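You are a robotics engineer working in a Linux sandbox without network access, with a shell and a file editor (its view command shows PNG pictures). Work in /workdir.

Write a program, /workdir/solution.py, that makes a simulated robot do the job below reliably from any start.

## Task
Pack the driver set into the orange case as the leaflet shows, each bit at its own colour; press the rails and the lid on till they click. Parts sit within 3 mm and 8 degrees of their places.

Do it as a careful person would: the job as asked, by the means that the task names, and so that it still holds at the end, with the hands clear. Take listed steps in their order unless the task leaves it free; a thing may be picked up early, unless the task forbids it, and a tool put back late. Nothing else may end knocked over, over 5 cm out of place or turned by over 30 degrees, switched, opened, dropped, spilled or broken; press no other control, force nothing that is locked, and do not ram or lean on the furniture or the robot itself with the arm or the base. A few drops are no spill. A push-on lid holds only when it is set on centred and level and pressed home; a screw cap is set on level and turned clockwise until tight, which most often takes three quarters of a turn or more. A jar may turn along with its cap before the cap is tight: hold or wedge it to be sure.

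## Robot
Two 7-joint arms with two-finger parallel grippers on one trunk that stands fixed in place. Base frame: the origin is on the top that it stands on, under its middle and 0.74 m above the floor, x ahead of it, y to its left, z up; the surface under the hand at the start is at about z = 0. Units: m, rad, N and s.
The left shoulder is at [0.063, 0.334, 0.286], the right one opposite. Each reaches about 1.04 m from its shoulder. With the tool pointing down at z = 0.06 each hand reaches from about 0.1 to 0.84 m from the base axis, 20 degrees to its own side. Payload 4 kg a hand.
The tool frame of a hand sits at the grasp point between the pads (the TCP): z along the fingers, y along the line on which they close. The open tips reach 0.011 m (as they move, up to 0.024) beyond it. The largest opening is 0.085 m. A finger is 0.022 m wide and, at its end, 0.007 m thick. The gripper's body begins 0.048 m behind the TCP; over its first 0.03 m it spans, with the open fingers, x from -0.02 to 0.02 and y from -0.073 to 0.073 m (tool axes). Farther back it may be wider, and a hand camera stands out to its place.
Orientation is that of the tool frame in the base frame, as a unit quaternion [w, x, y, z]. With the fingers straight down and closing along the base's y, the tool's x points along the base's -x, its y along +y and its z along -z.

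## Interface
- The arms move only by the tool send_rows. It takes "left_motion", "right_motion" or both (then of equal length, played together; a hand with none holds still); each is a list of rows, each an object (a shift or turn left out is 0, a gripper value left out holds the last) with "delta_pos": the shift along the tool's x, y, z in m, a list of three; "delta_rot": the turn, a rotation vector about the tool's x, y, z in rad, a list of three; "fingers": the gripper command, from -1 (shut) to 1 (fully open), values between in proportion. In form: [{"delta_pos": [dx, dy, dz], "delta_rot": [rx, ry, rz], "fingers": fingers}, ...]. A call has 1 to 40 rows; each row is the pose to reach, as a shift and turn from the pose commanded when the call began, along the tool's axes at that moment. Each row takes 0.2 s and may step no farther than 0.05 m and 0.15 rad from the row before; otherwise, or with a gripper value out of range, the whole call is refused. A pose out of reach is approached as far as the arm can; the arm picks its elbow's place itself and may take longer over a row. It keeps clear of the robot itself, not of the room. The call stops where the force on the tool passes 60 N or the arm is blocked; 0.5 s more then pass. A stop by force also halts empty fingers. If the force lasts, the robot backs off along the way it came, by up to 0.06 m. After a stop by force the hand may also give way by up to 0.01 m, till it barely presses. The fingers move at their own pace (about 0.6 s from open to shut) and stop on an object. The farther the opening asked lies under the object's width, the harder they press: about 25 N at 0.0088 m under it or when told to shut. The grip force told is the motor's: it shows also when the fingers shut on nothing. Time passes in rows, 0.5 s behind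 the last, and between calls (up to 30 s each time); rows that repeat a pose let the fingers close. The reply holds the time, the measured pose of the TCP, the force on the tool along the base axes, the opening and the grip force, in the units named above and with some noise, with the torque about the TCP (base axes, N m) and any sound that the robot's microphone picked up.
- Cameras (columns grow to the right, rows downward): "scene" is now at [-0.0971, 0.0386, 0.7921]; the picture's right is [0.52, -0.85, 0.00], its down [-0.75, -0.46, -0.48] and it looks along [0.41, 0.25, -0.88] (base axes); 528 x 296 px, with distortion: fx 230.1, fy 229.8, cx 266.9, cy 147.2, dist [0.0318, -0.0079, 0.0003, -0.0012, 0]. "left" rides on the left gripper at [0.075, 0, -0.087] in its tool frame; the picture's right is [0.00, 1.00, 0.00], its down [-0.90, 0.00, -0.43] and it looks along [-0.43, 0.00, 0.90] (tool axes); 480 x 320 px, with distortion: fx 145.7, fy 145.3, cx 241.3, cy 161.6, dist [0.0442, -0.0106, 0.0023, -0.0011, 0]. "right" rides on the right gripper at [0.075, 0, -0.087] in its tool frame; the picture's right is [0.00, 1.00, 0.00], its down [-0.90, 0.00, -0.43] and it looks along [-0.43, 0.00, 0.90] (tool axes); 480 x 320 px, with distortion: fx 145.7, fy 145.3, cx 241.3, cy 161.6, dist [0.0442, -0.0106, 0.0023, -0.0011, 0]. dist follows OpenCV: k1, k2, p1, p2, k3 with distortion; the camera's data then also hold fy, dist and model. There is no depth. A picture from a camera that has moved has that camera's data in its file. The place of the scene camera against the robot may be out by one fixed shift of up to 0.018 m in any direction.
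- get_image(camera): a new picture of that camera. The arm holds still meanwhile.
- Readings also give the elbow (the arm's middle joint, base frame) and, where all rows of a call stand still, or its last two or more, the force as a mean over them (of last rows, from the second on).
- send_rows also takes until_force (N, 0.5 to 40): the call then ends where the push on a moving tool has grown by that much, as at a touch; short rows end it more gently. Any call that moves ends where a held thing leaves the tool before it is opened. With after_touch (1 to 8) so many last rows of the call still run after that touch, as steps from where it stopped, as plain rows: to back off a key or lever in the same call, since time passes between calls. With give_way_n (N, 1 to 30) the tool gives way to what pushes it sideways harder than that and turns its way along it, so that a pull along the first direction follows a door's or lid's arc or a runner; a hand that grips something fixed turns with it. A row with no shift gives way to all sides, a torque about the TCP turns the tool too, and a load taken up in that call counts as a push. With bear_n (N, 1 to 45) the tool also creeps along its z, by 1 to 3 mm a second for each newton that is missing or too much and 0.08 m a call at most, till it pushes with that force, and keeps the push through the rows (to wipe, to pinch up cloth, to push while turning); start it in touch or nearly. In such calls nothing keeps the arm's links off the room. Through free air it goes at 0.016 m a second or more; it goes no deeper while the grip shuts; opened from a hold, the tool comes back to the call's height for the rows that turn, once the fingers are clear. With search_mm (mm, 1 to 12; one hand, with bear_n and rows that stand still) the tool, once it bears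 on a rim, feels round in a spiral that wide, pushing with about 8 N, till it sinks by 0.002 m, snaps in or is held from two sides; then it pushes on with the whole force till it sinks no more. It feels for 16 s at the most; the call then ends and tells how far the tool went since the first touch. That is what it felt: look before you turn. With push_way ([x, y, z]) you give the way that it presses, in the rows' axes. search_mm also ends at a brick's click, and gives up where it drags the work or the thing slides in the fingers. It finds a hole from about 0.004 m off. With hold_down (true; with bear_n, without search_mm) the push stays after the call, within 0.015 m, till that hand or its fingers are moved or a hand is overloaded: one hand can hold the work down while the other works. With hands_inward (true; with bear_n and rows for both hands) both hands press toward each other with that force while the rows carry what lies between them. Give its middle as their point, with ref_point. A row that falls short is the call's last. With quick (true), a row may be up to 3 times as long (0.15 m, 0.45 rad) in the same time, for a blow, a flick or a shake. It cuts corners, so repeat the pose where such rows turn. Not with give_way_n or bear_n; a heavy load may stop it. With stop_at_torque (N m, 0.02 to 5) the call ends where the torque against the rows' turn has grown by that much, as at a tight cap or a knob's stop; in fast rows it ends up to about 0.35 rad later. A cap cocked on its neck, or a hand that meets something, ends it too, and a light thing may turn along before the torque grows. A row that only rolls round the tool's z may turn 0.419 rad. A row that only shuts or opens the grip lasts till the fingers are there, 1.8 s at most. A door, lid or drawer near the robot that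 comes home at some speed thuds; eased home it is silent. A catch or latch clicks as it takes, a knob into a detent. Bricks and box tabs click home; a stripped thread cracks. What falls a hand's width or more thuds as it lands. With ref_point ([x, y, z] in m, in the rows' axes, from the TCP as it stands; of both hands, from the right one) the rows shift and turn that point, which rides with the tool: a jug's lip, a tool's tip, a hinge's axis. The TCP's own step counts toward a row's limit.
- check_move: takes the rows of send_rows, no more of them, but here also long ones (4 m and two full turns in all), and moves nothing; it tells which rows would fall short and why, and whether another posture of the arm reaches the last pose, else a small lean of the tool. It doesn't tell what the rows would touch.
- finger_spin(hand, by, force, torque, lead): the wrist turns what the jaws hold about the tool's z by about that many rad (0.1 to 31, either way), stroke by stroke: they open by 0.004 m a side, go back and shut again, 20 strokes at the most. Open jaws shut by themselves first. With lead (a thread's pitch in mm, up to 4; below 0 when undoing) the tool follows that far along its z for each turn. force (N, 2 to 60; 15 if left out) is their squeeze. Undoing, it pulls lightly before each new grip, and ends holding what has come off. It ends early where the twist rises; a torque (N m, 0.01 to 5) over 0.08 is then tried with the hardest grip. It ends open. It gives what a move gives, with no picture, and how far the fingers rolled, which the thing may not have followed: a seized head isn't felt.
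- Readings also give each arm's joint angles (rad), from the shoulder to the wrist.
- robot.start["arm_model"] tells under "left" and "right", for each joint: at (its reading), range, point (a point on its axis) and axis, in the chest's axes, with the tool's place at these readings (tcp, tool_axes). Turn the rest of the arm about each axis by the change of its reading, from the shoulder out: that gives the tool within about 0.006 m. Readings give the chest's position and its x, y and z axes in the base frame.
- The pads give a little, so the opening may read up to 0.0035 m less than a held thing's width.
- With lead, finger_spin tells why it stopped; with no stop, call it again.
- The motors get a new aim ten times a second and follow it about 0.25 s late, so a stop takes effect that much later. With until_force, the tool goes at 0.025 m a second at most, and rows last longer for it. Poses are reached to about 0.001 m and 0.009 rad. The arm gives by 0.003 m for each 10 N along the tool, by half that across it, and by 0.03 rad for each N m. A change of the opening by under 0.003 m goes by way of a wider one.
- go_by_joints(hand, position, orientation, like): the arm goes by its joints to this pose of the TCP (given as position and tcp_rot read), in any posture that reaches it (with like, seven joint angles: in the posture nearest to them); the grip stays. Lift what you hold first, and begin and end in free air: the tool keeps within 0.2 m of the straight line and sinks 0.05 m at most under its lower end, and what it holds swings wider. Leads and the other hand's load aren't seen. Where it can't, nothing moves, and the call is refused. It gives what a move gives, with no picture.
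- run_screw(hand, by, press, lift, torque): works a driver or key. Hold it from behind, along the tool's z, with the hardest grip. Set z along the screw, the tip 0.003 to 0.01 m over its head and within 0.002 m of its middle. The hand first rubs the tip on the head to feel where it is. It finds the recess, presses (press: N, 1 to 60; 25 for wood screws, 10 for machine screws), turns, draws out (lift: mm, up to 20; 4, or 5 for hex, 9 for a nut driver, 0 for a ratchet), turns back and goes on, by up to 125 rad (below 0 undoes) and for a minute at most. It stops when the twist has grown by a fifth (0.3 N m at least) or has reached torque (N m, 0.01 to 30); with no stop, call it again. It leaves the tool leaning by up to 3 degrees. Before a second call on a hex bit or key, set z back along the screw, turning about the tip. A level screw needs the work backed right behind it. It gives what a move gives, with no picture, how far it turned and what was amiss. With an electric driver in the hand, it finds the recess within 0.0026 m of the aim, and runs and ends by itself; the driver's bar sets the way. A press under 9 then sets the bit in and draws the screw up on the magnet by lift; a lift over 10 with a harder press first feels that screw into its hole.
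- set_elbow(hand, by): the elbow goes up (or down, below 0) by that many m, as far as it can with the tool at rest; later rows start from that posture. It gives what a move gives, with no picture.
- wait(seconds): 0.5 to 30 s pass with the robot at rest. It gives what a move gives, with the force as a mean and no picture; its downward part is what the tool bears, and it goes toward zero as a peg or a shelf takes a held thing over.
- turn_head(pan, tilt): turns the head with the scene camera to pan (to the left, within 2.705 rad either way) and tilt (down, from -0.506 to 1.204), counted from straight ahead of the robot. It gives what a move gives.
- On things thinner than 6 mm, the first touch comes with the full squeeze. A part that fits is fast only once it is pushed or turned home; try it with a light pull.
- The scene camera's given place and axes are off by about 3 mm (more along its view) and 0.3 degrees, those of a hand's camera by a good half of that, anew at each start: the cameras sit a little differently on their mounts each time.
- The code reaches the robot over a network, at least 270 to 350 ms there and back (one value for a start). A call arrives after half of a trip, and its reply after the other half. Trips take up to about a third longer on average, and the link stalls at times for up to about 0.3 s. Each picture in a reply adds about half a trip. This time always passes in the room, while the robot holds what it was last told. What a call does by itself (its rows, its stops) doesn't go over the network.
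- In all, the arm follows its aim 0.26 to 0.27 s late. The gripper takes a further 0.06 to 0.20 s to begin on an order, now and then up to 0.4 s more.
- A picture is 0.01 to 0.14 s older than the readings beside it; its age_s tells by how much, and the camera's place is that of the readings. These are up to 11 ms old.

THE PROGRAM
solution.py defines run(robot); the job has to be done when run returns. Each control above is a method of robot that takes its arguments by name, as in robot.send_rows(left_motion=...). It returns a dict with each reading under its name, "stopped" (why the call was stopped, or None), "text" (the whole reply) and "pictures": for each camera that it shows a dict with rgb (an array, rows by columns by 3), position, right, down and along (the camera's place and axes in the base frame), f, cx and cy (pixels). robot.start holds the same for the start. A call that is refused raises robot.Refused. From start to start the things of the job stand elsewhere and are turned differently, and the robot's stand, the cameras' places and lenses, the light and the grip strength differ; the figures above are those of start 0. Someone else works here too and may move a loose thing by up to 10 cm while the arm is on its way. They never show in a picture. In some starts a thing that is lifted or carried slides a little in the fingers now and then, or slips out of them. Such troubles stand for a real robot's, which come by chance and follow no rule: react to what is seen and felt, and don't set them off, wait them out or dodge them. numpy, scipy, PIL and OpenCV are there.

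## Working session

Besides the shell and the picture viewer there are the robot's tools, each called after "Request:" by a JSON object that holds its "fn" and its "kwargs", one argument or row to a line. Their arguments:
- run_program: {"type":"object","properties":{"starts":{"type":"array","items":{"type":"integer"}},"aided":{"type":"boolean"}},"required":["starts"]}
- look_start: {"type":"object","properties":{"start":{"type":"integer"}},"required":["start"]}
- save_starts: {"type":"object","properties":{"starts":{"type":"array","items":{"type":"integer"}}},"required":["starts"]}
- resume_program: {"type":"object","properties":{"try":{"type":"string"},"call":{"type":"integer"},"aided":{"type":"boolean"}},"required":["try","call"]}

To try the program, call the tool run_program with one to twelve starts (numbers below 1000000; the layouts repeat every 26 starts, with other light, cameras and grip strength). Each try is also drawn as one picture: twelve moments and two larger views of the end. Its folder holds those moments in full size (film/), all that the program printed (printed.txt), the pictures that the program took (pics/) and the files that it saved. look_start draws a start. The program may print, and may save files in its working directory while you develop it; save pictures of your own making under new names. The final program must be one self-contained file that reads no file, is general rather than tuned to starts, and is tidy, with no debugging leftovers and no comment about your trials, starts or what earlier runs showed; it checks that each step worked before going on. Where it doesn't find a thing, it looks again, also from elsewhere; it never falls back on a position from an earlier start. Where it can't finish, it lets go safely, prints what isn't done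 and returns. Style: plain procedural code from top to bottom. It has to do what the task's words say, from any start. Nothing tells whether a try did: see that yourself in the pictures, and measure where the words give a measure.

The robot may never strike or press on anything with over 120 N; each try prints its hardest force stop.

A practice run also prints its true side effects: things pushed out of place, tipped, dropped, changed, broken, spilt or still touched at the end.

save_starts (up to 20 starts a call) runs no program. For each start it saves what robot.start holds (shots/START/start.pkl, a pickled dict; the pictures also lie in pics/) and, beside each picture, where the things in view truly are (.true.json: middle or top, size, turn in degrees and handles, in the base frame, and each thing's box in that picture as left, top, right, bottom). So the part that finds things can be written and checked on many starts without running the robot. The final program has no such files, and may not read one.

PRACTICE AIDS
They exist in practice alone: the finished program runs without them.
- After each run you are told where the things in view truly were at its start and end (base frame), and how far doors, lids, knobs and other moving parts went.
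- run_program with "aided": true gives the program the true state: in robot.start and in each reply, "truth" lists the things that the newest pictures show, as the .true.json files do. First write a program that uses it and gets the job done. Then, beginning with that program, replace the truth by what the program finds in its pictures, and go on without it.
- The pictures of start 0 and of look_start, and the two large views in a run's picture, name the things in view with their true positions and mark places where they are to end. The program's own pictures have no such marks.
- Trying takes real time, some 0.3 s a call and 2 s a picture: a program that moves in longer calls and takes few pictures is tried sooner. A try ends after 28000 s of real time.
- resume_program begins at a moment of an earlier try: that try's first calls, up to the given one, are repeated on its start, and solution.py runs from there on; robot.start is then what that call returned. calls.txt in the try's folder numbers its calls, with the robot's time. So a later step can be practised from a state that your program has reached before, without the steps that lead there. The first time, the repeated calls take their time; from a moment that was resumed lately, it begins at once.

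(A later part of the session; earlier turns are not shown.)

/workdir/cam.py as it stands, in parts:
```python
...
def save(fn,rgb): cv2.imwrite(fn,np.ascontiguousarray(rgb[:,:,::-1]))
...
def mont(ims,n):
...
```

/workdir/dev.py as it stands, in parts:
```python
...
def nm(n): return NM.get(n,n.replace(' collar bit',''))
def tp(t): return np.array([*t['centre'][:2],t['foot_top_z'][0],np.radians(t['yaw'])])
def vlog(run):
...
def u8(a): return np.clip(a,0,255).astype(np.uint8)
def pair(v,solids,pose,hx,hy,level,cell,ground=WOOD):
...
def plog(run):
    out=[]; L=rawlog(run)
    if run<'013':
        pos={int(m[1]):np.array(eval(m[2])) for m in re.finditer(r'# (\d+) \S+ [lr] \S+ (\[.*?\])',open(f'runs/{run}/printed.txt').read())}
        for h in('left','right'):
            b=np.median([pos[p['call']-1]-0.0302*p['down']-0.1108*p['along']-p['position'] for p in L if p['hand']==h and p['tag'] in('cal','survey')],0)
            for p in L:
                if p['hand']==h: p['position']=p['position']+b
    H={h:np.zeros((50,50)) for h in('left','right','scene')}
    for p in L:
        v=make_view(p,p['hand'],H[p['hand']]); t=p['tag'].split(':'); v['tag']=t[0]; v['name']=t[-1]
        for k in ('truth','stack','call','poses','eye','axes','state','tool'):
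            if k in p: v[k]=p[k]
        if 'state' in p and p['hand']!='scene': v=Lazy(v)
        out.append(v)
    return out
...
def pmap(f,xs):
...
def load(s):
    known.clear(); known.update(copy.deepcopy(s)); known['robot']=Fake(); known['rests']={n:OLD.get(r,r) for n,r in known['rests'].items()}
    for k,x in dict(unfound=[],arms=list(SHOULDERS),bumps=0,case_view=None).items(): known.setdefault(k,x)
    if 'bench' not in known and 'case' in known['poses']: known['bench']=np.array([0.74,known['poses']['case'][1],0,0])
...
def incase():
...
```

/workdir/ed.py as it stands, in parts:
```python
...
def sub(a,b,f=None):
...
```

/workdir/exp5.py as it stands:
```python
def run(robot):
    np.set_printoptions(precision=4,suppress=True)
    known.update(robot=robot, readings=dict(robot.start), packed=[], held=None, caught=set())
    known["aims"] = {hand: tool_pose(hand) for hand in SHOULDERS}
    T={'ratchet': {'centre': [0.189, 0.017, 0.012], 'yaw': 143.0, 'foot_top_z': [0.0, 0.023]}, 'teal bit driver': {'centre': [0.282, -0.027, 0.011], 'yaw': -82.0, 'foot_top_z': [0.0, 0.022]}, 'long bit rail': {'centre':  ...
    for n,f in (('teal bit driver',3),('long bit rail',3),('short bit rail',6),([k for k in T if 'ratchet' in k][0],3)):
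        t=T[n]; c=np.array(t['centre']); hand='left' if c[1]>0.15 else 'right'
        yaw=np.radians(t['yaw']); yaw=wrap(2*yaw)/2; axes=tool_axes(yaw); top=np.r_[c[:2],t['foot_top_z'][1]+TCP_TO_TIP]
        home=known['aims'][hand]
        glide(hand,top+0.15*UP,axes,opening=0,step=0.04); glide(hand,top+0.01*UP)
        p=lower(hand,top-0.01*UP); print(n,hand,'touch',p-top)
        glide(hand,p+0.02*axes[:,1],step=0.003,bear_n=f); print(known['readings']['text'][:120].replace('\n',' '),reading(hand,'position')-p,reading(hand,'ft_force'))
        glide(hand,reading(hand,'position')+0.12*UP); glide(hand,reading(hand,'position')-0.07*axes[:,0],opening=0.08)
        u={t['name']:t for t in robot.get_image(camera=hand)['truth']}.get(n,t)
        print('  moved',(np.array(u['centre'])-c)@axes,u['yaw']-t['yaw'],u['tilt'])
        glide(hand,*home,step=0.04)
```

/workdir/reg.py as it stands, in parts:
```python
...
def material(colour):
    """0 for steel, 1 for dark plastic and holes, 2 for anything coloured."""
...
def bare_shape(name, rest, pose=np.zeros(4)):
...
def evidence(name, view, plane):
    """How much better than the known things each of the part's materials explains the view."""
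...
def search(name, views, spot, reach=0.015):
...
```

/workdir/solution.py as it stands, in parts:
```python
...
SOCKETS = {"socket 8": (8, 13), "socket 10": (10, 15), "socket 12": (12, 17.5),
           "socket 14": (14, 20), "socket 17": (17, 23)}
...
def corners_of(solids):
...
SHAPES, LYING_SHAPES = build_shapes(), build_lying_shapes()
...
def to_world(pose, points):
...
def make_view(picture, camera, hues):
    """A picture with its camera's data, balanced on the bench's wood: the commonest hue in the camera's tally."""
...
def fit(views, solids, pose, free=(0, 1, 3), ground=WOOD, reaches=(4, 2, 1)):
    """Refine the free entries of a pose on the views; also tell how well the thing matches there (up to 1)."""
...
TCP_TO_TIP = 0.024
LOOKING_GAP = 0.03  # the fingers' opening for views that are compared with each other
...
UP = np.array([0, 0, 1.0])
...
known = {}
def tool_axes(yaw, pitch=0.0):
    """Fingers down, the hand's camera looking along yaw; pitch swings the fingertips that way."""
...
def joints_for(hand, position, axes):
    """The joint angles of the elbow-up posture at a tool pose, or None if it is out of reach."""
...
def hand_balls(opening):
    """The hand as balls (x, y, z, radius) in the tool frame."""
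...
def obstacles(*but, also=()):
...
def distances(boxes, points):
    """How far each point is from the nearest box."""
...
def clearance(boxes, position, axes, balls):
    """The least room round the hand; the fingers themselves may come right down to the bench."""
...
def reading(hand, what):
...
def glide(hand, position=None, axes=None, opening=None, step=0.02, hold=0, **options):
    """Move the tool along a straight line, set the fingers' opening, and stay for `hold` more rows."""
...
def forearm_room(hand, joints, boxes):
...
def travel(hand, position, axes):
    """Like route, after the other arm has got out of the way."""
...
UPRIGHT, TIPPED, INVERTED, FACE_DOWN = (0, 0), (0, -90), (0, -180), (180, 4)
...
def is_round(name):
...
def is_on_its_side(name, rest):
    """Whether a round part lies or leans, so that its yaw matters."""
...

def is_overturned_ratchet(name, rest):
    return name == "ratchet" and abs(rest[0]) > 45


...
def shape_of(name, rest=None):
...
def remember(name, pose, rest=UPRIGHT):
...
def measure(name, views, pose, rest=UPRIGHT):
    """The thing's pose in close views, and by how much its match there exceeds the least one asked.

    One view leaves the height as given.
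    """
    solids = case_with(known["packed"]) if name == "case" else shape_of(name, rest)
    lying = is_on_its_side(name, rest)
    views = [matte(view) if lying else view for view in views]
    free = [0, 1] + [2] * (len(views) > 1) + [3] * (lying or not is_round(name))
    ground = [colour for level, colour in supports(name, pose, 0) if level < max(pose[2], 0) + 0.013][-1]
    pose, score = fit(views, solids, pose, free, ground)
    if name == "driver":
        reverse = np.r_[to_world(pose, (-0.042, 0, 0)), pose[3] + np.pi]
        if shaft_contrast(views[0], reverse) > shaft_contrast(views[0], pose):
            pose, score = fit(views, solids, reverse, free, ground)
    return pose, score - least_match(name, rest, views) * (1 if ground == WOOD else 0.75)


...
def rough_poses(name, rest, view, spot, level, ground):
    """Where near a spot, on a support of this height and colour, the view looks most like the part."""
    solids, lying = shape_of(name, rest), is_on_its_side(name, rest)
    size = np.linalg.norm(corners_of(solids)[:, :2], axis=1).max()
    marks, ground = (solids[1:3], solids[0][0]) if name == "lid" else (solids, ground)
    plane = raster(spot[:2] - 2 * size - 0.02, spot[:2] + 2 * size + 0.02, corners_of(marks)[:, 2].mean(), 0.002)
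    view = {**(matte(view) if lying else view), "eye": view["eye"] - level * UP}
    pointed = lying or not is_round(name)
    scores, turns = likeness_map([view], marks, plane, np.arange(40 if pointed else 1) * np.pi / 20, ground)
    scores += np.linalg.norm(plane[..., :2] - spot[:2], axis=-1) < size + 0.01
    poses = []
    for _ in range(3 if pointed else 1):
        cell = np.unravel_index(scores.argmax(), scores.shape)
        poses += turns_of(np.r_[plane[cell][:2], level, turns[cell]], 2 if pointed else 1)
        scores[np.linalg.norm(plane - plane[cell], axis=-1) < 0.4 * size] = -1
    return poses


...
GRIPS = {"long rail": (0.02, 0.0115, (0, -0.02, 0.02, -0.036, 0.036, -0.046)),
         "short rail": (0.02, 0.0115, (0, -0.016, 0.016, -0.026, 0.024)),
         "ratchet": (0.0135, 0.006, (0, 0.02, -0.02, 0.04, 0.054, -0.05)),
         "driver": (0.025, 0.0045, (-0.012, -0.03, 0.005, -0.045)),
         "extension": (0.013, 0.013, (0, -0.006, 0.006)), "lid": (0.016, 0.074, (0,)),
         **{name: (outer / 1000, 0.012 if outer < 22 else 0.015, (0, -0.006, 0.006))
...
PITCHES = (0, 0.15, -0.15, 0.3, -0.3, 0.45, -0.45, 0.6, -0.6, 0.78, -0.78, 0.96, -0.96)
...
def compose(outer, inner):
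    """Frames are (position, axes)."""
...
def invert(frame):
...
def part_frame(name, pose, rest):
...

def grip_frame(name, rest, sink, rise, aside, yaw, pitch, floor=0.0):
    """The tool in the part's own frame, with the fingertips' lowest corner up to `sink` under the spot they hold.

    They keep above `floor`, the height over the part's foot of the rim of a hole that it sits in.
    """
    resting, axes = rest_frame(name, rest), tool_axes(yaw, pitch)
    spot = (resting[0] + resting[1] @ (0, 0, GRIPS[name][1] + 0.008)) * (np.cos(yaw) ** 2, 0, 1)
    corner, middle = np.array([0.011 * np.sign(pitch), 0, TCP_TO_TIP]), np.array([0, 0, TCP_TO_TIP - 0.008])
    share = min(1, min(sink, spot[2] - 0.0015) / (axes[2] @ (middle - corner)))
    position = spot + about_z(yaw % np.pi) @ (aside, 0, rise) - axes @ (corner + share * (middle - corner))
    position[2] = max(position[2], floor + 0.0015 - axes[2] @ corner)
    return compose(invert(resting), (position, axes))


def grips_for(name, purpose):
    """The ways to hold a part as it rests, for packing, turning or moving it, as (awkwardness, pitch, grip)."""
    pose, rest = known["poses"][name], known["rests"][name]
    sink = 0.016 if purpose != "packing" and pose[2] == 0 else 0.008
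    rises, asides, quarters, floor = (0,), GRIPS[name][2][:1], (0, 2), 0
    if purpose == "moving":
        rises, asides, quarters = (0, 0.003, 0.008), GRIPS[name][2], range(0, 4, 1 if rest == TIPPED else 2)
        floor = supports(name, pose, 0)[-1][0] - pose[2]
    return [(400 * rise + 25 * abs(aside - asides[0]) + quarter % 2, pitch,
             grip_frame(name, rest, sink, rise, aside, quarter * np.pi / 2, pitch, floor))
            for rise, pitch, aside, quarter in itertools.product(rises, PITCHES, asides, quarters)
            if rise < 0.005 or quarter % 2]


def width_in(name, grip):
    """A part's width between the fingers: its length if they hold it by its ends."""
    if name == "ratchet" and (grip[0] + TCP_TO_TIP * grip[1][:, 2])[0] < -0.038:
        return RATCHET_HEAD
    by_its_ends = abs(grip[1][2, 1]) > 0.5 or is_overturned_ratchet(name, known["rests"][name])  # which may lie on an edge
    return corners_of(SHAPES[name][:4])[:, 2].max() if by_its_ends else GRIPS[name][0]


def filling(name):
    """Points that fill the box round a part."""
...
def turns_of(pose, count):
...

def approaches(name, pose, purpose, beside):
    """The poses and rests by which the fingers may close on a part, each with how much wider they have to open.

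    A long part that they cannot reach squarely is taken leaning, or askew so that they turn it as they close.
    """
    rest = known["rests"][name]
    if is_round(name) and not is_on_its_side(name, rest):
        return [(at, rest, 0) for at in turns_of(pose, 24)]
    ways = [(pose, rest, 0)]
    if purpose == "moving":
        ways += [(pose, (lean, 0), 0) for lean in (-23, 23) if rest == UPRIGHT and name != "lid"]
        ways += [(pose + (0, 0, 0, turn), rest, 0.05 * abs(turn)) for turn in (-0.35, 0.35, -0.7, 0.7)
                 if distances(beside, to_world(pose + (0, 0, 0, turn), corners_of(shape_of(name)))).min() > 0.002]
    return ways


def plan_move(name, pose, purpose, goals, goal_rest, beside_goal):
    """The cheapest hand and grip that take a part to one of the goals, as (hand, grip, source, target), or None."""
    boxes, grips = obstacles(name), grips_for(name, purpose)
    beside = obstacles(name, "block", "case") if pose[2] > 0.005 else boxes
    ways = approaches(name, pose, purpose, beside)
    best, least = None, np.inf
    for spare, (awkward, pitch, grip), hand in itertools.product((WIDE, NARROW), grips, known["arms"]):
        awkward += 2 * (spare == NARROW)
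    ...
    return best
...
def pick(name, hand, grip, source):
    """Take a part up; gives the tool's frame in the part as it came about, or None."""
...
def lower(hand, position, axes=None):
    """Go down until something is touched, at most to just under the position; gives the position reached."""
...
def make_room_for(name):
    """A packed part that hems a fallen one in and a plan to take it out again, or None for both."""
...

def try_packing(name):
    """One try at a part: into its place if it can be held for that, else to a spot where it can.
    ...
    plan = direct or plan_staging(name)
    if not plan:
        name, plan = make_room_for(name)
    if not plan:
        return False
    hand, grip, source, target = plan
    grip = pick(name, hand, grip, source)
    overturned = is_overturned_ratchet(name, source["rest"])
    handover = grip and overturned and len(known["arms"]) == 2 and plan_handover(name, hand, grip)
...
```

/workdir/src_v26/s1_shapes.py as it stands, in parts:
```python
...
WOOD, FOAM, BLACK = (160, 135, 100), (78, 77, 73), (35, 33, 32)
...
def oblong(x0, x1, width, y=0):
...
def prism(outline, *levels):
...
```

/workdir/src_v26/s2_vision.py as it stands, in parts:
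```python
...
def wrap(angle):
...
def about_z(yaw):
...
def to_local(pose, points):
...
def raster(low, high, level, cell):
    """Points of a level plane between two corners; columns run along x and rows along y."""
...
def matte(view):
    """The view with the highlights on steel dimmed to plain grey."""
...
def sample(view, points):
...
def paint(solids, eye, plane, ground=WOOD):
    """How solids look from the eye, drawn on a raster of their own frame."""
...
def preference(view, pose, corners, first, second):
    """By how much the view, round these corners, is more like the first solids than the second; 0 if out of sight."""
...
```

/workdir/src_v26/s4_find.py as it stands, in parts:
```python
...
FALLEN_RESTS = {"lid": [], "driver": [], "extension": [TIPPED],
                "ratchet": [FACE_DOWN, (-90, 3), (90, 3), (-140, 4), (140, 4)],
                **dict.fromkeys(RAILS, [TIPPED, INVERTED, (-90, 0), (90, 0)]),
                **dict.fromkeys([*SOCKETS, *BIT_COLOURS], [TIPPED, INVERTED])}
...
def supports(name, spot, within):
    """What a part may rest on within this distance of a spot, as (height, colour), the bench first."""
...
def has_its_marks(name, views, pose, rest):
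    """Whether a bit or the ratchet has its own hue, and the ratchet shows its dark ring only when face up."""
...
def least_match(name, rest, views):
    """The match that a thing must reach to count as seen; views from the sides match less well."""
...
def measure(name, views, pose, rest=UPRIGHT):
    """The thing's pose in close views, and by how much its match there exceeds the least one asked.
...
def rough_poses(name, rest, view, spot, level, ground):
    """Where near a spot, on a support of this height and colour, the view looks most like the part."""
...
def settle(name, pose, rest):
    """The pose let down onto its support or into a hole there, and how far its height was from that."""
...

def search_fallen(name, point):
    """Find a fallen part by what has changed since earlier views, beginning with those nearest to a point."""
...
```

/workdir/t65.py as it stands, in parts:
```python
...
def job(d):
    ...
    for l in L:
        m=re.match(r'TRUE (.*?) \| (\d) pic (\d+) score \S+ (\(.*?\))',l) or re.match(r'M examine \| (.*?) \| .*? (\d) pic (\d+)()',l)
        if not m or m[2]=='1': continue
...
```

Request:
{"fn": "run_program", "kwargs": {
  "starts": [209],
  "aided": true
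}}

```text
start 209: the program crashed; ended at 15 s after 7 calls; force stops 0; side effects: none; picture: runs/030_start209/film.png
truly, at the start (base frame, m): orange driver case middle [0.33, 0.184, 0.01], turned -95.0 degrees; red collar bit middle [0.454, -0.181, 0.033], turned -99.0 degrees; orange collar bit middle [0.465, -0.104, 0.033], turned -99.0 degrees; yellow collar bit middle [0.446, -0.232, 0.033], turned -99.0 degrees; green collar bit middle [0.473, -0.053, 0.033], turned -99.0 degrees; blue collar bit middle [0.461, -0.13, 0.033], turned -99.0 degrees; purple collar bit middle [0.45, -0.207, 0.033], turned -99.0 degrees; white collar bit middle [0.469, -0.078, 0.033], turned -99.0 degrees; pink collar bit middle [0.457, -0.155, 0.033], turned -99.0 degrees; eight millimetre socket middle [0.524, -0.004, 0.014], turned -162.0 degrees; ten millimetre socket middle [0.388, -0.201, 0.014], turned 67.0 degrees; twelve millimetre socket middle [0.48, 0.152, 0.014], turned -29.0 degrees; fourteen millimetre socket middle [0.214, -0.225, 0.014], turned -71.0 degrees; seventeen millimetre socket middle [0.213, -0.11, 0.014], turned 1.0 degrees; extension bar middle [0.259, -0.113, 0.027], turned -77.0 degrees; ratchet middle [0.189, 0.017, 0.012], turned 143.0 degrees
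truly, at the end (base frame, m): orange driver case middle [0.33, 0.184, 0.01], turned -95.0 degrees; red collar bit middle [0.454, -0.181, 0.033], turned -99.0 degrees; orange collar bit middle [0.465, -0.104, 0.033], turned -99.0 degrees; yellow collar bit middle [0.446, -0.232, 0.033], turned -99.0 degrees; green collar bit middle [0.473, -0.053, 0.033], turned -99.0 degrees; blue collar bit middle [0.461, -0.13, 0.033], turned -99.0 degrees; purple collar bit middle [0.45, -0.207, 0.033], turned -99.0 degrees; white collar bit middle [0.469, -0.078, 0.033], turned -99.0 degrees; pink collar bit middle [0.457, -0.155, 0.033], turned -99.0 degrees; eight millimetre socket middle [0.524, -0.004, 0.014], turned -162.0 degrees; ten millimetre socket middle [0.388, -0.201, 0.014], turned 67.0 degrees; twelve millimetre socket middle [0.48, 0.152, 0.014], turned -29.0 degrees; fourteen millimetre socket middle [0.214, -0.225, 0.014], turned -71.0 degrees; seventeen millimetre socket middle [0.213, -0.11, 0.014], turned 1.0 degrees; extension bar middle [0.259, -0.113, 0.027], turned -77.0 degrees; ratchet middle [0.189, 0.017, 0.012], turned 143.0 degrees
teal bit driver right touch [-0.0001  0.0002 -0.0002]
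clock: 10.8 left_position: [0.4334, 0.1535, 0.2867] left_tcp_rot: [0.0, 0.0, 1.0, 0.0] left_ft_force: [0.2, -1.1, 0.5] l [0.0193 0.0035 0.0001] [-1.6 -0.3  3.1]
Traceback (most recent call last):
  File "solution.py", line 1843, in run
    print('  moved',(np.array(u['centre'])-c)@axes,u['yaw']-t['yaw'],u['tilt'])
                                                                     ~^^^^^^^^
KeyError: 'tilt'
```

```bash
cd /workdir && ls runs/030_start209/pics runs/030_start209/film | head -30; python - <<'EOF'
from dev import *
fs=sorted(glob.glob('runs/030_start209/pics/*.png')); print(fs)
save('tmp/a.png',cv2.imread(fs[-1])[...,::-1])
EOF
```

```text
runs/030_start209/film:
00_0s.png
01_0s.png
02_6s.png
03_6s.png
04_6s.png
05_6s.png
06_13s.png
07_13s.png
08_13s.png
09_13s.png
10_15s.png
11_15s.png

runs/030_start209/pics:
000_left.json
000_left.png
000_right.json
000_right.png
000_scene.json
000_scene.png
009_right.json
009_right.png
['runs/030_start209/pics/000_left.png', 'runs/030_start209/pics/000_right.png', 'runs/030_start209/pics/000_scene.png', 'runs/030_start209/pics/009_right.png']
```

View /workdir/tmp/a.png

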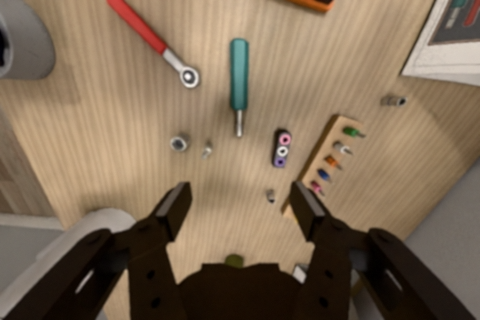

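```bash
cd /workdir && python - <<'EOF'
s=open('/workdir/exp5.py').read()
s=s.replace("    for n,f in","    robot.turn_head(pan=0,tilt=-0.5); robot.get_image(camera='scene')\n    for n,f in")
a=s.index("        u={t"); b=s.index("        glide(hand,*home")
s=s[:a]+"""        pic=robot.get_image(camera=hand); v=make_view(pic['pictures'][hand],hand,np.zeros((50,50))); name=n.replace('teal ','').replace('bit ','')
        r=max((fit([v],SHAPES[name],np.r_[(c+k*axes[:,1])[:2],0,np.radians(t['yaw'])]) for k in (0,0.007,0.014,0.02)),key=lambda r:r[1])
        print('  moved',(r[0][:3]-c)@axes,np.degrees(r[0][3])-t['yaw'],r[1])
"""+s[b:]
open('/workdir/exp5.py','w').write(s)
EOF
cat src/s*.py exp5.py > solution.py
```

```text
(no output)
```

Request:
{"fn": "run_program", "kwargs": {
  "starts": [209],
  "aided": true
}}

```text
start 209: the program ran to its end; ended at 83 s after 34 calls; force stops 0; side effects: none; picture: runs/031_start209/film.png
truly, at the start (base frame, m): orange driver case middle [0.33, 0.184, 0.01], turned -95.0 degrees; red collar bit middle [0.454, -0.181, 0.033], turned -99.0 degrees; orange collar bit middle [0.465, -0.104, 0.033], turned -99.0 degrees; yellow collar bit middle [0.446, -0.232, 0.033], turned -99.0 degrees; green collar bit middle [0.473, -0.053, 0.033], turned -99.0 degrees; blue collar bit middle [0.461, -0.13, 0.033], turned -99.0 degrees; purple collar bit middle [0.45, -0.207, 0.033], turned -99.0 degrees; white collar bit middle [0.469, -0.078, 0.033], turned -99.0 degrees; pink collar bit middle [0.457, -0.155, 0.033], turned -99.0 degrees; eight millimetre socket middle [0.524, -0.004, 0.014], turned -162.0 degrees; ten millimetre socket middle [0.388, -0.201, 0.014], turned 67.0 degrees; twelve millimetre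 socket middle [0.48, 0.152, 0.014], turned -29.0 degrees; fourteen millimetre socket middle [0.214, -0.225, 0.014], turned -71.0 degrees; seventeen millimetre socket middle [0.213, -0.11, 0.014], turned 1.0 degrees; extension bar middle [0.259, -0.113, 0.027], turned -77.0 degrees; ratchet middle [0.189, 0.017, 0.012], turned 143.0 degrees
truly, at the end (base frame, m): orange driver case middle [0.33, 0.184, 0.01], turned -95.0 degrees; red collar bit middle [0.454, -0.181, 0.033], turned -99.0 degrees; orange collar bit middle [0.465, -0.104, 0.033], turned -99.0 degrees; yellow collar bit middle [0.446, -0.232, 0.033], turned -99.0 degrees; green collar bit middle [0.473, -0.053, 0.033], turned -99.0 degrees; blue collar bit middle [0.461, -0.13, 0.033], turned -99.0 degrees; purple collar bit middle [0.45, -0.207, 0.033], turned -99.0 degrees; white collar bit middle [0.469, -0.078, 0.033], turned -99.0 degrees; pink collar bit middle [0.457, -0.155, 0.033], turned -99.0 degrees; eight millimetre socket middle [0.524, -0.004, 0.014], turned -162.0 degrees; ten millimetre socket middle [0.388, -0.201, 0.014], turned 67.0 degrees; twelve millimetre socket middle [0.48, 0.152, 0.014], turned -29.0 degrees; fourteen millimetre socket middle [0.214, -0.225, 0.014], turned -71.0 degrees; seventeen millimetre socket middle [0.213, -0.11, 0.014], turned 1.0 degrees; extension bar middle [0.259, -0.113, 0.027], turned -77.0 degrees; ratchet middle [0.199, 0.029, 0.012], turned 142.0 degrees
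teal bit driver right touch [-0.0002  0.0007 -0.0002]
clock: 13.6 left_position: [0.4334, 0.1535, 0.2867] left_tcp_rot: [0.0, 0.0, 1.0, 0.0] left_ft_force: [0.1, -0.4, -0.5]  [0.0191 0.0029 0.    ] [-1.3 -0.8  3.1]
  moved [0.0029 0.0167 0.011 ] -0.11513468598484167 0.6881973
long bit rail left touch [0.0021 0.0007 0.0737]
clock: 37.3 left_position: [0.2163, 0.3983, 0.179] left_tcp_rot: [-0.005, -0.636, 0.772, 0.001] left_ft_force: [-0.5, 0. [-0.0168  0.0046  0.0593] [-0.5  0.5  0.6]
  moved [ 0.     -0.0009  0.011 ] 1.1532094993797557 0.3157561
short bit rail right touch [ 0.0007  0.0005 -0.0002]
clock: 57.2 left_position: [0.435, 0.1546, 0.2886] left_tcp_rot: [-0.003, -0.002, 1.0, 0.0] left_ft_force: [-0.1, 0.7, 0 [0.0198 0.0023 0.    ] [-2.  -0.6  7. ]
  moved [0.0033 0.0201 0.011 ] -0.461914022116531 0.6916147
ratchet right touch [ 0.0009 -0.0008 -0.0072]
clock: 76.0 left_position: [0.435, 0.1546, 0.2886] left_tcp_rot: [-0.003, -0.002, 1.0, 0.0] left_ft_force: [0.2, -1.0, - [0.012  0.0148 0.0001] [-1.1 -1.8  4.3]
  moved [0.0003 0.0155 0.012 ] -1.2701103064882773 0.7427849
```

```bash
cd /workdir && cat src/s*.py > solution.py && python - <<'EOF'
from ed import *
sub('''def is_overturned_ratchet(name, rest):''','''def stands_on_end(name, rest):
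    return is_round(name) and rest in (UPRIGHT, INVERTED)


def is_overturned_ratchet(name, rest):''')
sub('''    if is_round(name) and not is_on_its_side(name, rest):
        return [(at''','''    if stands_on_end(name, rest):
        return [(at''')
sub('[3] * (lying or not is_round(name))','[3] * (not stands_on_end(name, rest))')
sub('pointed = lying or not is_round(name)','pointed = not stands_on_end(name, rest)')
sub('[(pose, (lean, 0), 0) for lean','[(pose, (lean, 0), 0.008) for lean')
sub('if rise < 0.005 or quarter % 2]','if rise < 0.005 or quarter % 2 and name in SOCKETS]')
sub('''    return compose(invert(resting), (position, axes))
''','''    position, axes = compose(invert(resting), (position, axes))
    shortfall = 0.013 * (height_of(name) / 0.085) ** 2.5 * (abs(axes[2, 1]) > 0.5)  # of fingers that are wide apart
    return position + shortfall * axes[:, 2], axes
''')
sub('return corners_of(SHAPES[name][:4])[:, 2].max() if by_its_ends else GRIPS[name][0]','return height_of(name) if by_its_ends else GRIPS[name][0]')
sub('''def grip_frame(''','''def height_of(name):
    return corners_of(SHAPES[name][:4])[:, 2].max()


def grip_frame(''')
sub('''    beside = obstacles(name, "block", "case") if pose[2] > 0.005 else boxes
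    ways = approaches''','''    beside = neighbours(name, pose)
    ways = approaches''')
sub('''def approaches(''','''def neighbours(name, pose):
    """The obstacles beside a part at that pose, without what it rests on."""
    return obstacles(name, "block", "case") if pose[2] > 0.005 else obstacles(name)


def approaches(''')
sub('''def try_packing(name):''','''def drag_clear(name):
    """Draw a part that the fingers cannot get round toward more room, with the shut fingertips on its top."""
    pose, rest = known["poses"][name], known["rests"][name]
    foot, frame = part_frame(name, pose, rest)
    points, beside = foot + filling(name) @ frame.T, neighbours(name, pose)
    way = max((to_world(turned, (0.02, 0, 0)) - pose[:3] for turned in turns_of(pose, 12)),
              key=lambda shift: distances(beside, points + shift / 2).min() + distances(beside, points + shift).min())
    top = to_world(pose, corners_of(shape_of(name)[:4])[:, 2].max() * UP)
    for pitch, turned, hand in itertools.product(PITCHES, turns_of(pose, 12), known["arms"]):
        axes = tool_axes(turned[3], pitch)
        position = top - axes @ (0.011 * np.sign(pitch), 0, TCP_TO_TIP)
        stops = [position + shift + lift * UP for shift in (0, way) for lift in (0.05, 0)]
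        postures = [joints_for(hand, stop, axes) for stop in stops]
        if all(joints is not None and forearm_room(hand, joints, beside) > 0.005
               and clearance(beside, stop, axes, hand_balls(0)) > 0 for stop, joints in zip(stops, postures)):
            if travel(hand, stops[0], axes):
                glide(hand, opening=0)
                touch = lower(hand, position - 0.005 * UP)
                if abs(touch[2] - position[2]) < 0.007:
                    glide(hand, touch + way, step=0.003, bear_n=4, push_way=list(-axes[2]))
                    remember(name, pose + np.r_[0.7 * way, 0], rest)
                    known["strayed"][name] = pose[:3]
                glide(hand, reading(hand, "position") + 0.05 * UP, step=0.01)
                glide(hand, opening=LOOKING_GAP)
                return True
    return False


def try_packing(name):''')
sub('''    if not plan:
        name, plan = make_room_for(name)
    if not plan:
        return False
    hand, grip, source, target = plan
    grip = pick(name, hand, grip, source)
''','''    if not plan or known["misses"].count(name) > 1:
        known["misses"] = [name]
        neighbour, unpacking = make_room_for(name)
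        if unpacking:
            name, plan, direct = neighbour, unpacking, None
        elif not stands_on_end(name, known["rests"][name]) and drag_clear(name):
            return True
    if not plan:
        return False
    hand, grip, source, target = plan
    grip = pick(name, hand, grip, source)
    known["misses"] = [] if grip else known["misses"] + [name]
''')
sub('unfound=[],','unfound=[], misses=[],')
EOF
sed -i 's/dict(unfound=\[\],arms/dict(misses=[],unfound=[],arms/' dev.py; export OMP_NUM_THREADS=1; python t64.py 2>&1 | cut -c1-220
```

```text
('left', 'pitch', [-0.78, -0.78], 'cost', [6.81, 1.56], 'open 0.067', array([0.75, 0.86, 0.  , 3.07]), array([0.45, 0.14, 0.  , 1.05]), (0, 0), (0, 0), 'z 0.0309') 2.789867401123047
None ('left', 'pitch', [-0.78, -0.78], 'cost', [1.56, 1.56], 'open 0.028', array([0.9 , 0.73, 0.  , 0.68]), array([0.44, 0.41, 0.  , 2.09]), (0, 0), (0, 0), 'z 0.0934') 2.7045366764068604
['long rail', 'short rail', 'ratchet', 'driver', 'socket 8', 'socket 10', 'socket 12', 'socket 14', 'socket 17', 'extension', 'red', 'orange', 'yellow', 'green', 'blue'] (0, -90) [-65.46   5.98  20.  ]
purple None 0.4443831443786621
The socket 8 has to be packed again.
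socket 8 ('left', 'pitch', [0.45, 0.45], 'cost', [1.74, 0.9], 'open 0.025', array([0.36, 0.19, 0.01, 3.83]), array([0.28, 0.08, 0.  , 3.67]), (0, 0), (0, 0), 'z 0.0484')
purple ('right', 'pitch', [0.45, 0.45], 'cost', [1.79, 0.9], 'open 0.024', array([0.37, 0.2 , 0.02, 2.77]), array([0.34, 0.  , 0.  , 2.09]), (0, -90), (0, -90), 'z 0.0509') 1.0625114440917969
('left', 'pitch', [-0.15, -0.94], 'cost', [3.53, 1.87], 'open 0.044', array([0.78, 0.53, 0.01, 2.75]), array([0.47, 0.25, 0.  , 1.05]), (0, -45), (0, 0), 'z 0.0469') 1.837918758392334
('left', 'pitch', [-0.15, -0.94], 'cost', [3.53, 1.87], 'open 0.044', array([0.78, 0.53, 0.01, 2.75]), array([0.47, 0.25, 0.  , 1.57]), (0, -135), (0, -90), 'z 0.0469') 1.4545729160308838
('left', 'pitch', [-0.15, -0.15], 'cost', [0.77, 0.3], 'open 0.027', array([0.78, 0.53, 0.01, 2.66]), array([0.48, 0.13, 0.  , 1.05]), (0, -180), (0, -180), 'z 0.0469') 4.25382137298584
('left', 'pitch', [-0.15, -0.53], 'cost', [0.86, 1.07], 'open 0.027', array([0.78, 0.53, 0.01, 2.4 ]), array([0.48, 0.13, 0.  , 1.05]), (0, -22), (0, 0), 'z 0.0487') 2.2474067211151123
```

```bash
cd /workdir && export OMP_NUM_THREADS=1; cat t66.py | head -40; python t67.py l; python - <<'EOF'
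from dev import *
D=incase()
print(' | '.join('%d %s %s %s'%(i,d['run'][1:3]+'_'+d['run'][9:],d['name'].replace('socket ','s'),('t%d z%d'%(d['t']['tilt'],1000*d['t']['foot_top_z'][0]) if d['there'] else 'NEG')) for i,d in enumerate(D)))
EOF
```

```text
from dev import *
exec(open('reg.py').read())
D=incase(); ims=[]
for i in map(int,sys.argv[1].split(',')):
    d=D[i]; load(d['state']); c=d['spot']; h=float(sys.argv[2]); pl=raster(c[:2]-h,c[:2]+h-CELL/2,0.025,CELL)
    for v in d['views'][:3:2]:
        e=evidence(d['name'],v,pl); ims+=[cv2.resize(x,(160,160),interpolation=cv2.INTER_NEAREST)[::-1] for x in (u8(sample(v,pl)[0]),u8(100+700*e))]
save('tmp/a.png',mont(ims,8))
4 short rail NEG -1.75 | 5 short rail NEG -1.75 | 6 ratchet 1.25 e1,-5 t176/0 | 25 ratchet 0.64 e3,3 t0/0 | 43 ratchet 0.51 e2,-4 t176/3 | 49 long rail -0.97 e20,39 t89/90 | 50 long rail -1.75 e12,-5 t89/90 | 52 ratchet 0.97 e1,-3 t176/0 | 73 driver 1.05 e5,0 t0/0 | 84 ratchet 0.75 e2,-11 t176/0 | 85 ratchet NEG -0.64
bad 8 of 15 scores [-1.75 -1.01 -0.97 -0.86 -0.4  -0.35  0.25  0.51] 67
0 26_200 red t90 z18 | 1 26_200 s12 t90 z16 | 2 26_200 red t90 z18 | 3 26_200 orange t90 z18 | 4 26_201 short rail NEG | 5 26_201 short rail NEG | 6 26_201 ratchet t0 z20 | 7 26_201 driver t0 z0 | 8 26_201 red t90 z19 | 9 26_201 red t90 z19 | 10 26_201 red t90 z19 | 11 26_201 red t90 z18 | 12 26_201 orange t53 z26 | 13 26_201 yellow t90 z18 | 14 26_201 yellow t90 z18 | 15 26_202 s8 t0 z20 | 16 26_202 s10 t0 z10 | 17 26_202 s14 t58 z9 | 18 26_202 s17 t0 z32 | 19 26_202 extension t0 z20 | 20 26_202 lid NEG | 21 26_202 lid NEG | 22 26_202 lid NEG | 23 26_202 lid NEG | 24 26_203 long rail t0 z0 | 25 26_203 ratchet t0 z20 | 26 26_203 yellow t90 z30 | 27 26_203 blue t65 z17 | 28 26_203 s14 NEG | 29 26_204 s10 t90 z-2 | 30 26_204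 s12 t89 z16 | 31 26_204 s17 t0 z20 | 32 26_204 pink t21 z18 | 33 26_204 lid NEG | 34 26_205 s8 t90 z19 | 35 26_205 s10 t90 z17 | 36 26_205 s12 t123 z11 | 37 26_205 s14 t0 z20 | 38 26_205 s17 t0 z20 | 39 26_205 extension t0 z20 | 40 26_205 red t90 z30 | 41 26_205 white t0 z20 | 42 26_205 lid t11 z0 | 43 26_206 ratchet t3 z14 | 44 26_206 s10 t0 z20 | 45 26_206 s12 t88 z34 | 46 26_206 s14 t90 z17 | 47 26_206 s17 t118 z11 | 48 26_206 s17 t90 z15 | 49 26_207 long rail t90 z0 | 50 26_207 long rail t90 z0 | 51 26_207 short rail t0 z20 | 52 26_207 ratchet t0 z20 | 53 26_207 s14 t79 z17 | 54 26_207 pink t38 z17 | 55 26_207 lid t8 z6 | 56 26_207 lid NEG | 57 26_208 s8 t180 z0 | 58 26_208 s10 t0 z20 | 59 26_208 s12 t0 z10 | 60 26_208 s14 t109 z13 | 61 26_208 extension t0 z20 | 62 26_208 green t90 z-2 | 63 26_208 pink t83 z16 | 64 26_209 yellow t91 z26 | 65 26_209 blue t78 z25 | 66 26_209 purple t90 z18 | 67 26_209 white t0 z20 | 68 26_209 lid NEG | 69 26_209 lid NEG | 70 26_210 long rail t0 z20 | 71 26_210 short rail t0 z0 | 72 26_210 ratchet t0 z20 | 73 26_210 driver t0 z0 | 74 26_210 s14 NEG | 75 26_210 s14 NEG | 76 26_210 s14 NEG | 77 26_210 orange t0 z20 | 78 26_211 s8 t90 z0 | 79 26_211 red t90 z-2 | 80 26_211 orange t90 z19 | 81 26_211 orange t90 z19 | 82 26_211 orange t90 z19 | 83 26_211 orange t90 z19 | 84 25_73 ratchet t0 z20 | 85 25_73 ratchet NEG | 86 25_73 s10 NEG | 87 25_73 s10 NEG | 88 25_73 s10 NEG | 89 25_73 s10 NEG | 90 25_73 s10 NEG | 91 25_73 s10 NEG | 92 25_73 s10 NEG | 93 25_73 s10 t54 z9 | 94 25_75 s10 t49 z11 | 95 23_130 purple t90 z19 | 96 22_139 short rail t0 z20 | 97 22_139 blue t90 z-2 | 98 22_146 blue t0 z0 | 99 19_92 s10 t0 z20
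```

View /workdir/tmp/a.png

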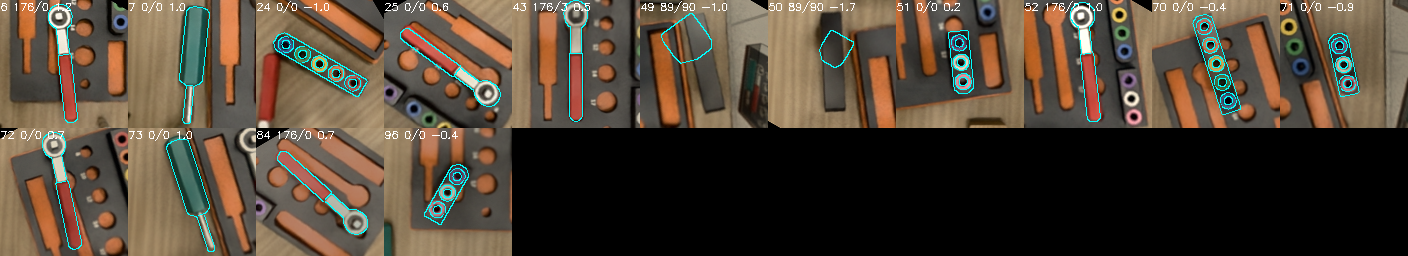

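```bash
cd /workdir && export OMP_NUM_THREADS=1; cat > t68.py <<'EOF'
from dev import *
exec(open('reg.py').read())
D=incase()
def centre_of(n,pose,rest): c=corners_of(SHAPES[n]); f=part_frame(n,pose,rest); return f[0]+f[1]@((c.min(0)+c.max(0))/2), np.degrees(np.arccos(np.clip(f[1][2,2],-1,1)))
def scene_of(name,extra=None):
    items=[(known['poses'][o][2]+(0.0 if o in('case','block') else 0.001), [(c,*[to_world(known['poses'][o],k) for k in ks]) for c,*ks in shape_of(o)]) for o in known['poses'] if o!=name]
    return [s for _,ss in sorted(items,key=lambda x:x[0]) for s in ss]
def pref(name,views,pose,rest,scene):
    part=[(c,*[to_world(pose,k) for k in ks]) for c,*ks in shape_of(name,rest)]
    return [preference(matte(v),np.zeros(4),corners_of(part),scene+part,scene) for v in views]
def job(i):
    d=D[i]; load(d['state']); n=d['name']; g=np.random.default_rng(i); spot=d['spot']+g.normal(0,0.004,3); V=d['views']; C=[]
    for rest,(level,ground) in itertools.product([UPRIGHT]+FALLEN_RESTS[n],supports(n,spot,0.015 if is_round(n) else 0.05)):
        C+=[('old',p,rest) for p in rough_poses(n,rest,V[0],spot,level,ground)]
    if is_round(n):
        R=search(n,V,spot); seen={}
        for r in R:
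            if seen.setdefault(r[3],0)<1: seen[r[3]]+=1; C.append(('reg',r[2],r[3]))
    plane=raster(spot[:2]-0.1,spot[:2]+0.1,0.025,0.001); E=[evidence(n,v,plane) for v in V]; scene=scene_of(n); out=[]
    for src,p,rest in C:
        pose,margin=measure(n,V,p,rest); raw=pose; pose,gap=settle(n,pose,rest); c,t=centre_of(n,pose,rest)
        ground=[colour for level, colour in supports(n,p,0) if level<max(p[2],0)+0.013][-1]; score=margin+least_match(n,rest,V)*(1 if ground==WOOD else 0.75)
        T=[paint([(tuple(255.*np.eye(3)[material(c_)]),k) for c_,k in bare_shape(n,rest,raw)],v['eye'],plane,(0,0,0))/255 for v in V]
        out.append(dict(src=src,pose=pose,raw=raw,rest=rest,score=score,margin=margin,gap=gap,marks=has_its_marks(n,V,pose,rest),pref=np.mean(pref(n,V,raw,rest,scene)) if score>0.08 else -1,reg=sum((t_*e).sum() for t_,e in zip(T,E)),area=sum(t_.sum() for t_ in T),err=1000*(c-d['spot']),tilt=t,true=d['there'] and d['t']['tilt']))
    return out
t=time.time(); I=[i for i,d in enumerate(D) if d['name']!='lid']; R=dict(zip(I,pmap(job,I))); pickle.dump({i:(D[i]['name'],D[i]['there'],r) for i,r in R.items()},open('tmp/cand.pkl','wb')); print(time.time()-t)
EOF
timeout 560 python t68.py
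```

```text
numpy/lib/_function_base_impl.py:3065: RuntimeWarning: invalid value encountered in divide
  c /= stddev[:, None]
numpy/lib/_function_base_impl.py:3066: RuntimeWarning: invalid value encountered in divide
  c /= stddev[None, :]
numpy/lib/_function_base_impl.py:3065: RuntimeWarning: invalid value encountered in divide
  c /= stddev[:, None]
numpy/lib/_function_base_impl.py:3066: RuntimeWarning: invalid value encountered in divide
  c /= stddev[None, :]
```

```bash
cd /workdir && export OMP_NUM_THREADS=1; (nohup python t68.py > tmp/t68.out 2>&1 &) ; cat > t69.py <<'EOF'
from dev import *
ims=[]; G=[]
for s in (202,204,205,206,207,209):
    run='026_start%d'%s; txt=open(f'runs/{run}/printed.txt').read(); k=txt.index('DROP lid'); first=int(re.search(r'pic (\d+)',txt[k:])[1])
    V=plog(run)[first:]; t=[v['truth']['lid'] for v in V if 'lid' in v['truth']]
    W=[v for v in V if v['stack'].endswith('search_fallen')]; case=V[0]['state']['poses']['case']
    print(s,len(V),len(W),t and (np.round(1000*to_local(case,np.array(t[0]['centre']))),t[0]['tilt'],t[0]['foot_top_z'],round(t[0]['yaw']-np.degrees(case[3]))),re.findall(r'M new.*',txt[k:])[:2])
    W=sorted(W,key=lambda v:np.hypot(*(v['eye']-case[:3])[:2]))[:3]
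    ims+=[u8(v['rgb'])[:230,70:410] for v in W[:2]]; G.append((s,W,t[:1]))
pickle.dump(G,open('tmp/lid.pkl','wb'))
save('tmp/a.png',mont(ims,4))
EOF
python t69.py
```

```text
202 162 39 (array([18.,  1., 66.]), 7, [0.009, 0.123], -360) ['M new [[0.527, 0.096], [0.535, 0.242], [0.555, 0.042], [0.561, 0.202], [0.523, 0.06], [0.429, 0.208]] False', 'M new [[0.398, 0.156], [0.356, 0.104], [0.352, 0.14], [0.404, 0.12], [0.422, 0.182], [0.274, 0.128]] False']
204 26 2 (array([  0., -17.,  65.]), 9, [0.008, 0.122], -180) ['M new [[0.277, 0.301], [0.267, 0.223], [0.263, 0.259]] False', 'M new [[0.433, 0.136], [0.373, 0.088], [0.443, 0.214], [0.439, 0.174], [0.433, 0.1], [0.327, 0.104]] False']
205 18 1 (array([51., 15., 67.]), 11, [0.0, 0.134], -362) ['M new [[0.704, 0.415], [0.628, 0.435], [0.874, 0.557], [0.644, 0.481], [0.714, 0.375], [0.668, 0.411]] False']
206 12 1 (array([56., 69., 64.]), 9, [0.0, 0.129], -367) ['M new [[0.537, 0.251], [0.357, 0.159], [0.495, 0.253], [0.431, 0.257]] False']
207 38 2 (array([36.,  1., 64.]), 8, [0.006, 0.123], -359) ['M new [[0.489, 0.052], [0.317, 0.16], [0.497, 0.162], [0.499, 0.124], [0.551, 0.134], [0.503, 0.088]] False', 'M new [[0.46, 0.163], [0.358, 0.141], [0.46, 0.127], [0.34, 0.211], [0.404, 0.137], [0.408, 0.101]] False']
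209 67 18 (array([60., -0., 63.]), 10, [0.0, 0.126], -180) ['M new [[0.413, 0.165], [0.409, 0.129]] False', 'M new [[0.282, 0.236], [0.308, 0.108], [0.386, 0.156], [0.324, 0.076], [0.294, 0.172], [0.328, 0.146]] False']
```

View /workdir/tmp/a.png

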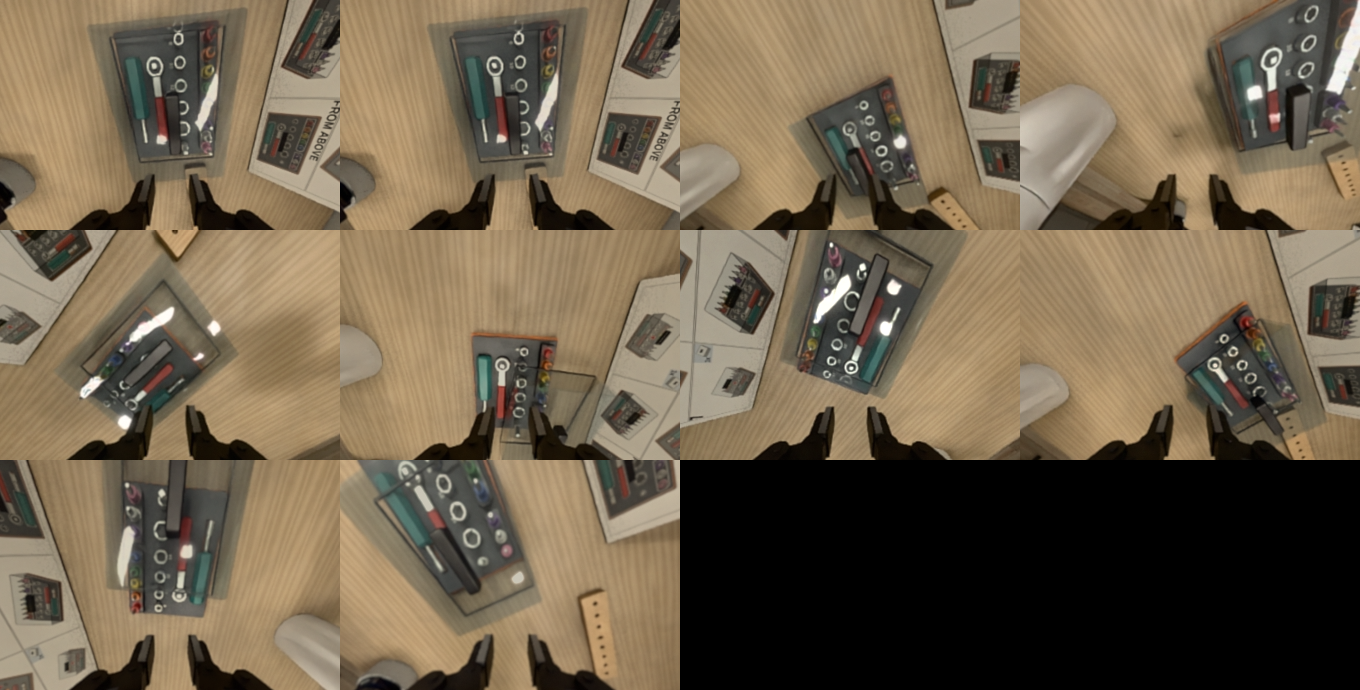

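```bash
cd /workdir && export OMP_NUM_THREADS=1; cat > t70.py <<'EOF'
from dev import *
HANDLE=[(BLACK, prism(oblong(-36, 36, 14), 68, 91)),((75,70,68), prism(oblong(-36, 36, 14), 91))]
def rough_lid(views, spot):
    planes = [raster(spot[:2] - 0.16, spot[:2] + 0.16, level, 0.002) for level in np.arange(0.07, 0.17, 0.005)]
    hull = 0
    for view in views:
        colours, shown = sample(view, np.vstack(planes))
        hull = hull + shown * np.where((colours.max(-1) < 100) & (np.ptp(colours, axis=-1) < 16), 1, -3)
    hull = np.float32(np.maximum(hull, -1)).reshape(len(planes), *planes[0].shape[:2])
    hull = np.vstack(sum(hull[k:len(hull) - 4 + k] for k in range(5)))
    patch = raster([-0.04] * 2, [0.041] * 2, 0, 0.002)
    best = (-np.inf,)
    for yaw in np.arange(0, np.pi, 0.07):
        inside = (abs(patch @ about_z(yaw))[..., :2] < (0.036, 0.007)).all(-1)
        scores = cv2.filter2D(hull, -1, inside / inside.sum())
        if scores.max() > best[0]:
            best = scores.max(), np.r_[np.vstack(planes).reshape(-1, 3)[scores.argmax()] - 0.07 * UP, yaw]
    return best[0]/5/len(views),best[1]
D=incase(); T={s:t[0] for s,W,t in pickle.load(open('tmp/lid.pkl','rb'))}; ims=[]
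for i,d in enumerate(D):
    if d['name']!='lid': continue
    load(d['state']); t=T[int(d['run'][9:])]; V=d['views']; t0=time.time()
    s,p=rough_lid(V,V[0]['eye']); q,m=fit(V,HANDLE,p,(0,1,2,3),FOAM); c=np.array(t['centre'])
    print(i,d['run'],len(V),'off %.3f'%np.hypot(*(V[0]['eye']-c)[:2]),'%.2f'%s,1000*(p[:3]-c*(1,1,0)),round(np.degrees(wrap(2*(p[3]-np.radians(t['yaw'])))/2)),'| %.2f'%m,1000*(q[:3]-c*(1,1,0)),round(np.degrees(wrap(2*(q[3]-np.radians(t['yaw'])))/2)),t['foot_top_z'],'%.1fs'%(time.time()-t0))
    for v in V[:5:2]+V[3:4]: ims.append(pair(v,HANDLE,q,0.06,0.035,0.08,0.00075,FOAM))
save('tmp/a.png',mont(ims,8))
EOF
python t70.py
```

```text
20 026_start202 5 off 0.058 0.57 [35.86 10.22 15.  ] 1 | 0.21 [36.49 11.12 22.83] -1 [0.009, 0.123] 3.4s
21 026_start202 5 off 0.095 0.68 [-2.84 -7.08 10.  ] 1 | 0.55 [ 0.6  -6.89 19.63] 0 [0.009, 0.123] 1.9s
22 026_start202 5 off 0.118 0.47 [43.73 -8.16  0.  ] 49 | 0.08 [ 46.09 -10.41   1.16] 45 [0.009, 0.123] 2.5s
23 026_start202 5 off 0.108 0.84 [ 0.1  -3.51 20.  ] -3 | 0.62 [ 1.   -4.98 19.89] 1 [0.009, 0.123] 3.6s
33 026_start204 5 off 0.098 0.61 [ 4.44 -2.83 45.  ] -8 | 0.11 [ 3.7  -3.77 48.93] -5 [0.008, 0.122] 3.7s
42 026_start205 5 off 0.072 0.75 [ 5.51 -6.4   0.  ] -22 | 0.13 [ 2.77 -5.69  4.21] -16 [0.0, 0.134] 3.2sTraceback (most recent call last):
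  File "/workdir/t70.py", line 23, in <module>
    s,p=rough_lid(V,V[0]['eye']); q,m=fit(V,HANDLE,p,(0,1,2,3),FOAM); c=np.array(t['centre'])
                                      ~~~^^^^^^^^^^^^^^^^^^^^^^^^^^^
  File "/workdir/src/s2_vision.py", line 165, in fit
    matches = [match_edges(view, solids, pose, reach, ground) for view in views]
               ~~~~~~~~~~~^^^^^^^^^^^^^^^^^^^^^^^^^^^^^^^^^^^
  File "/workdir/src/s2_vision.py", line 137, in match_edges
    expected = np.diff(features(cv2.remap(cv2.GaussianBlur(drawing, (0, 0), 1.8), cells, None, cv2.INTER_LINEAR)), axis=1)
                                ~~~~~~~~~^^^^^^^^^^^^^^^^^^^^^^^^^^^^^^^^^^^^^^^^^^^^^^^^^^^^^^^^^^^^^^^^^^^^^^^
cv2.error: OpenCV(4.12.0) /io/opencv/modules/imgproc/src/imgwarp.cpp:1703: error: (-215:Assertion failed) !_map1.empty() in function 'remap'
```

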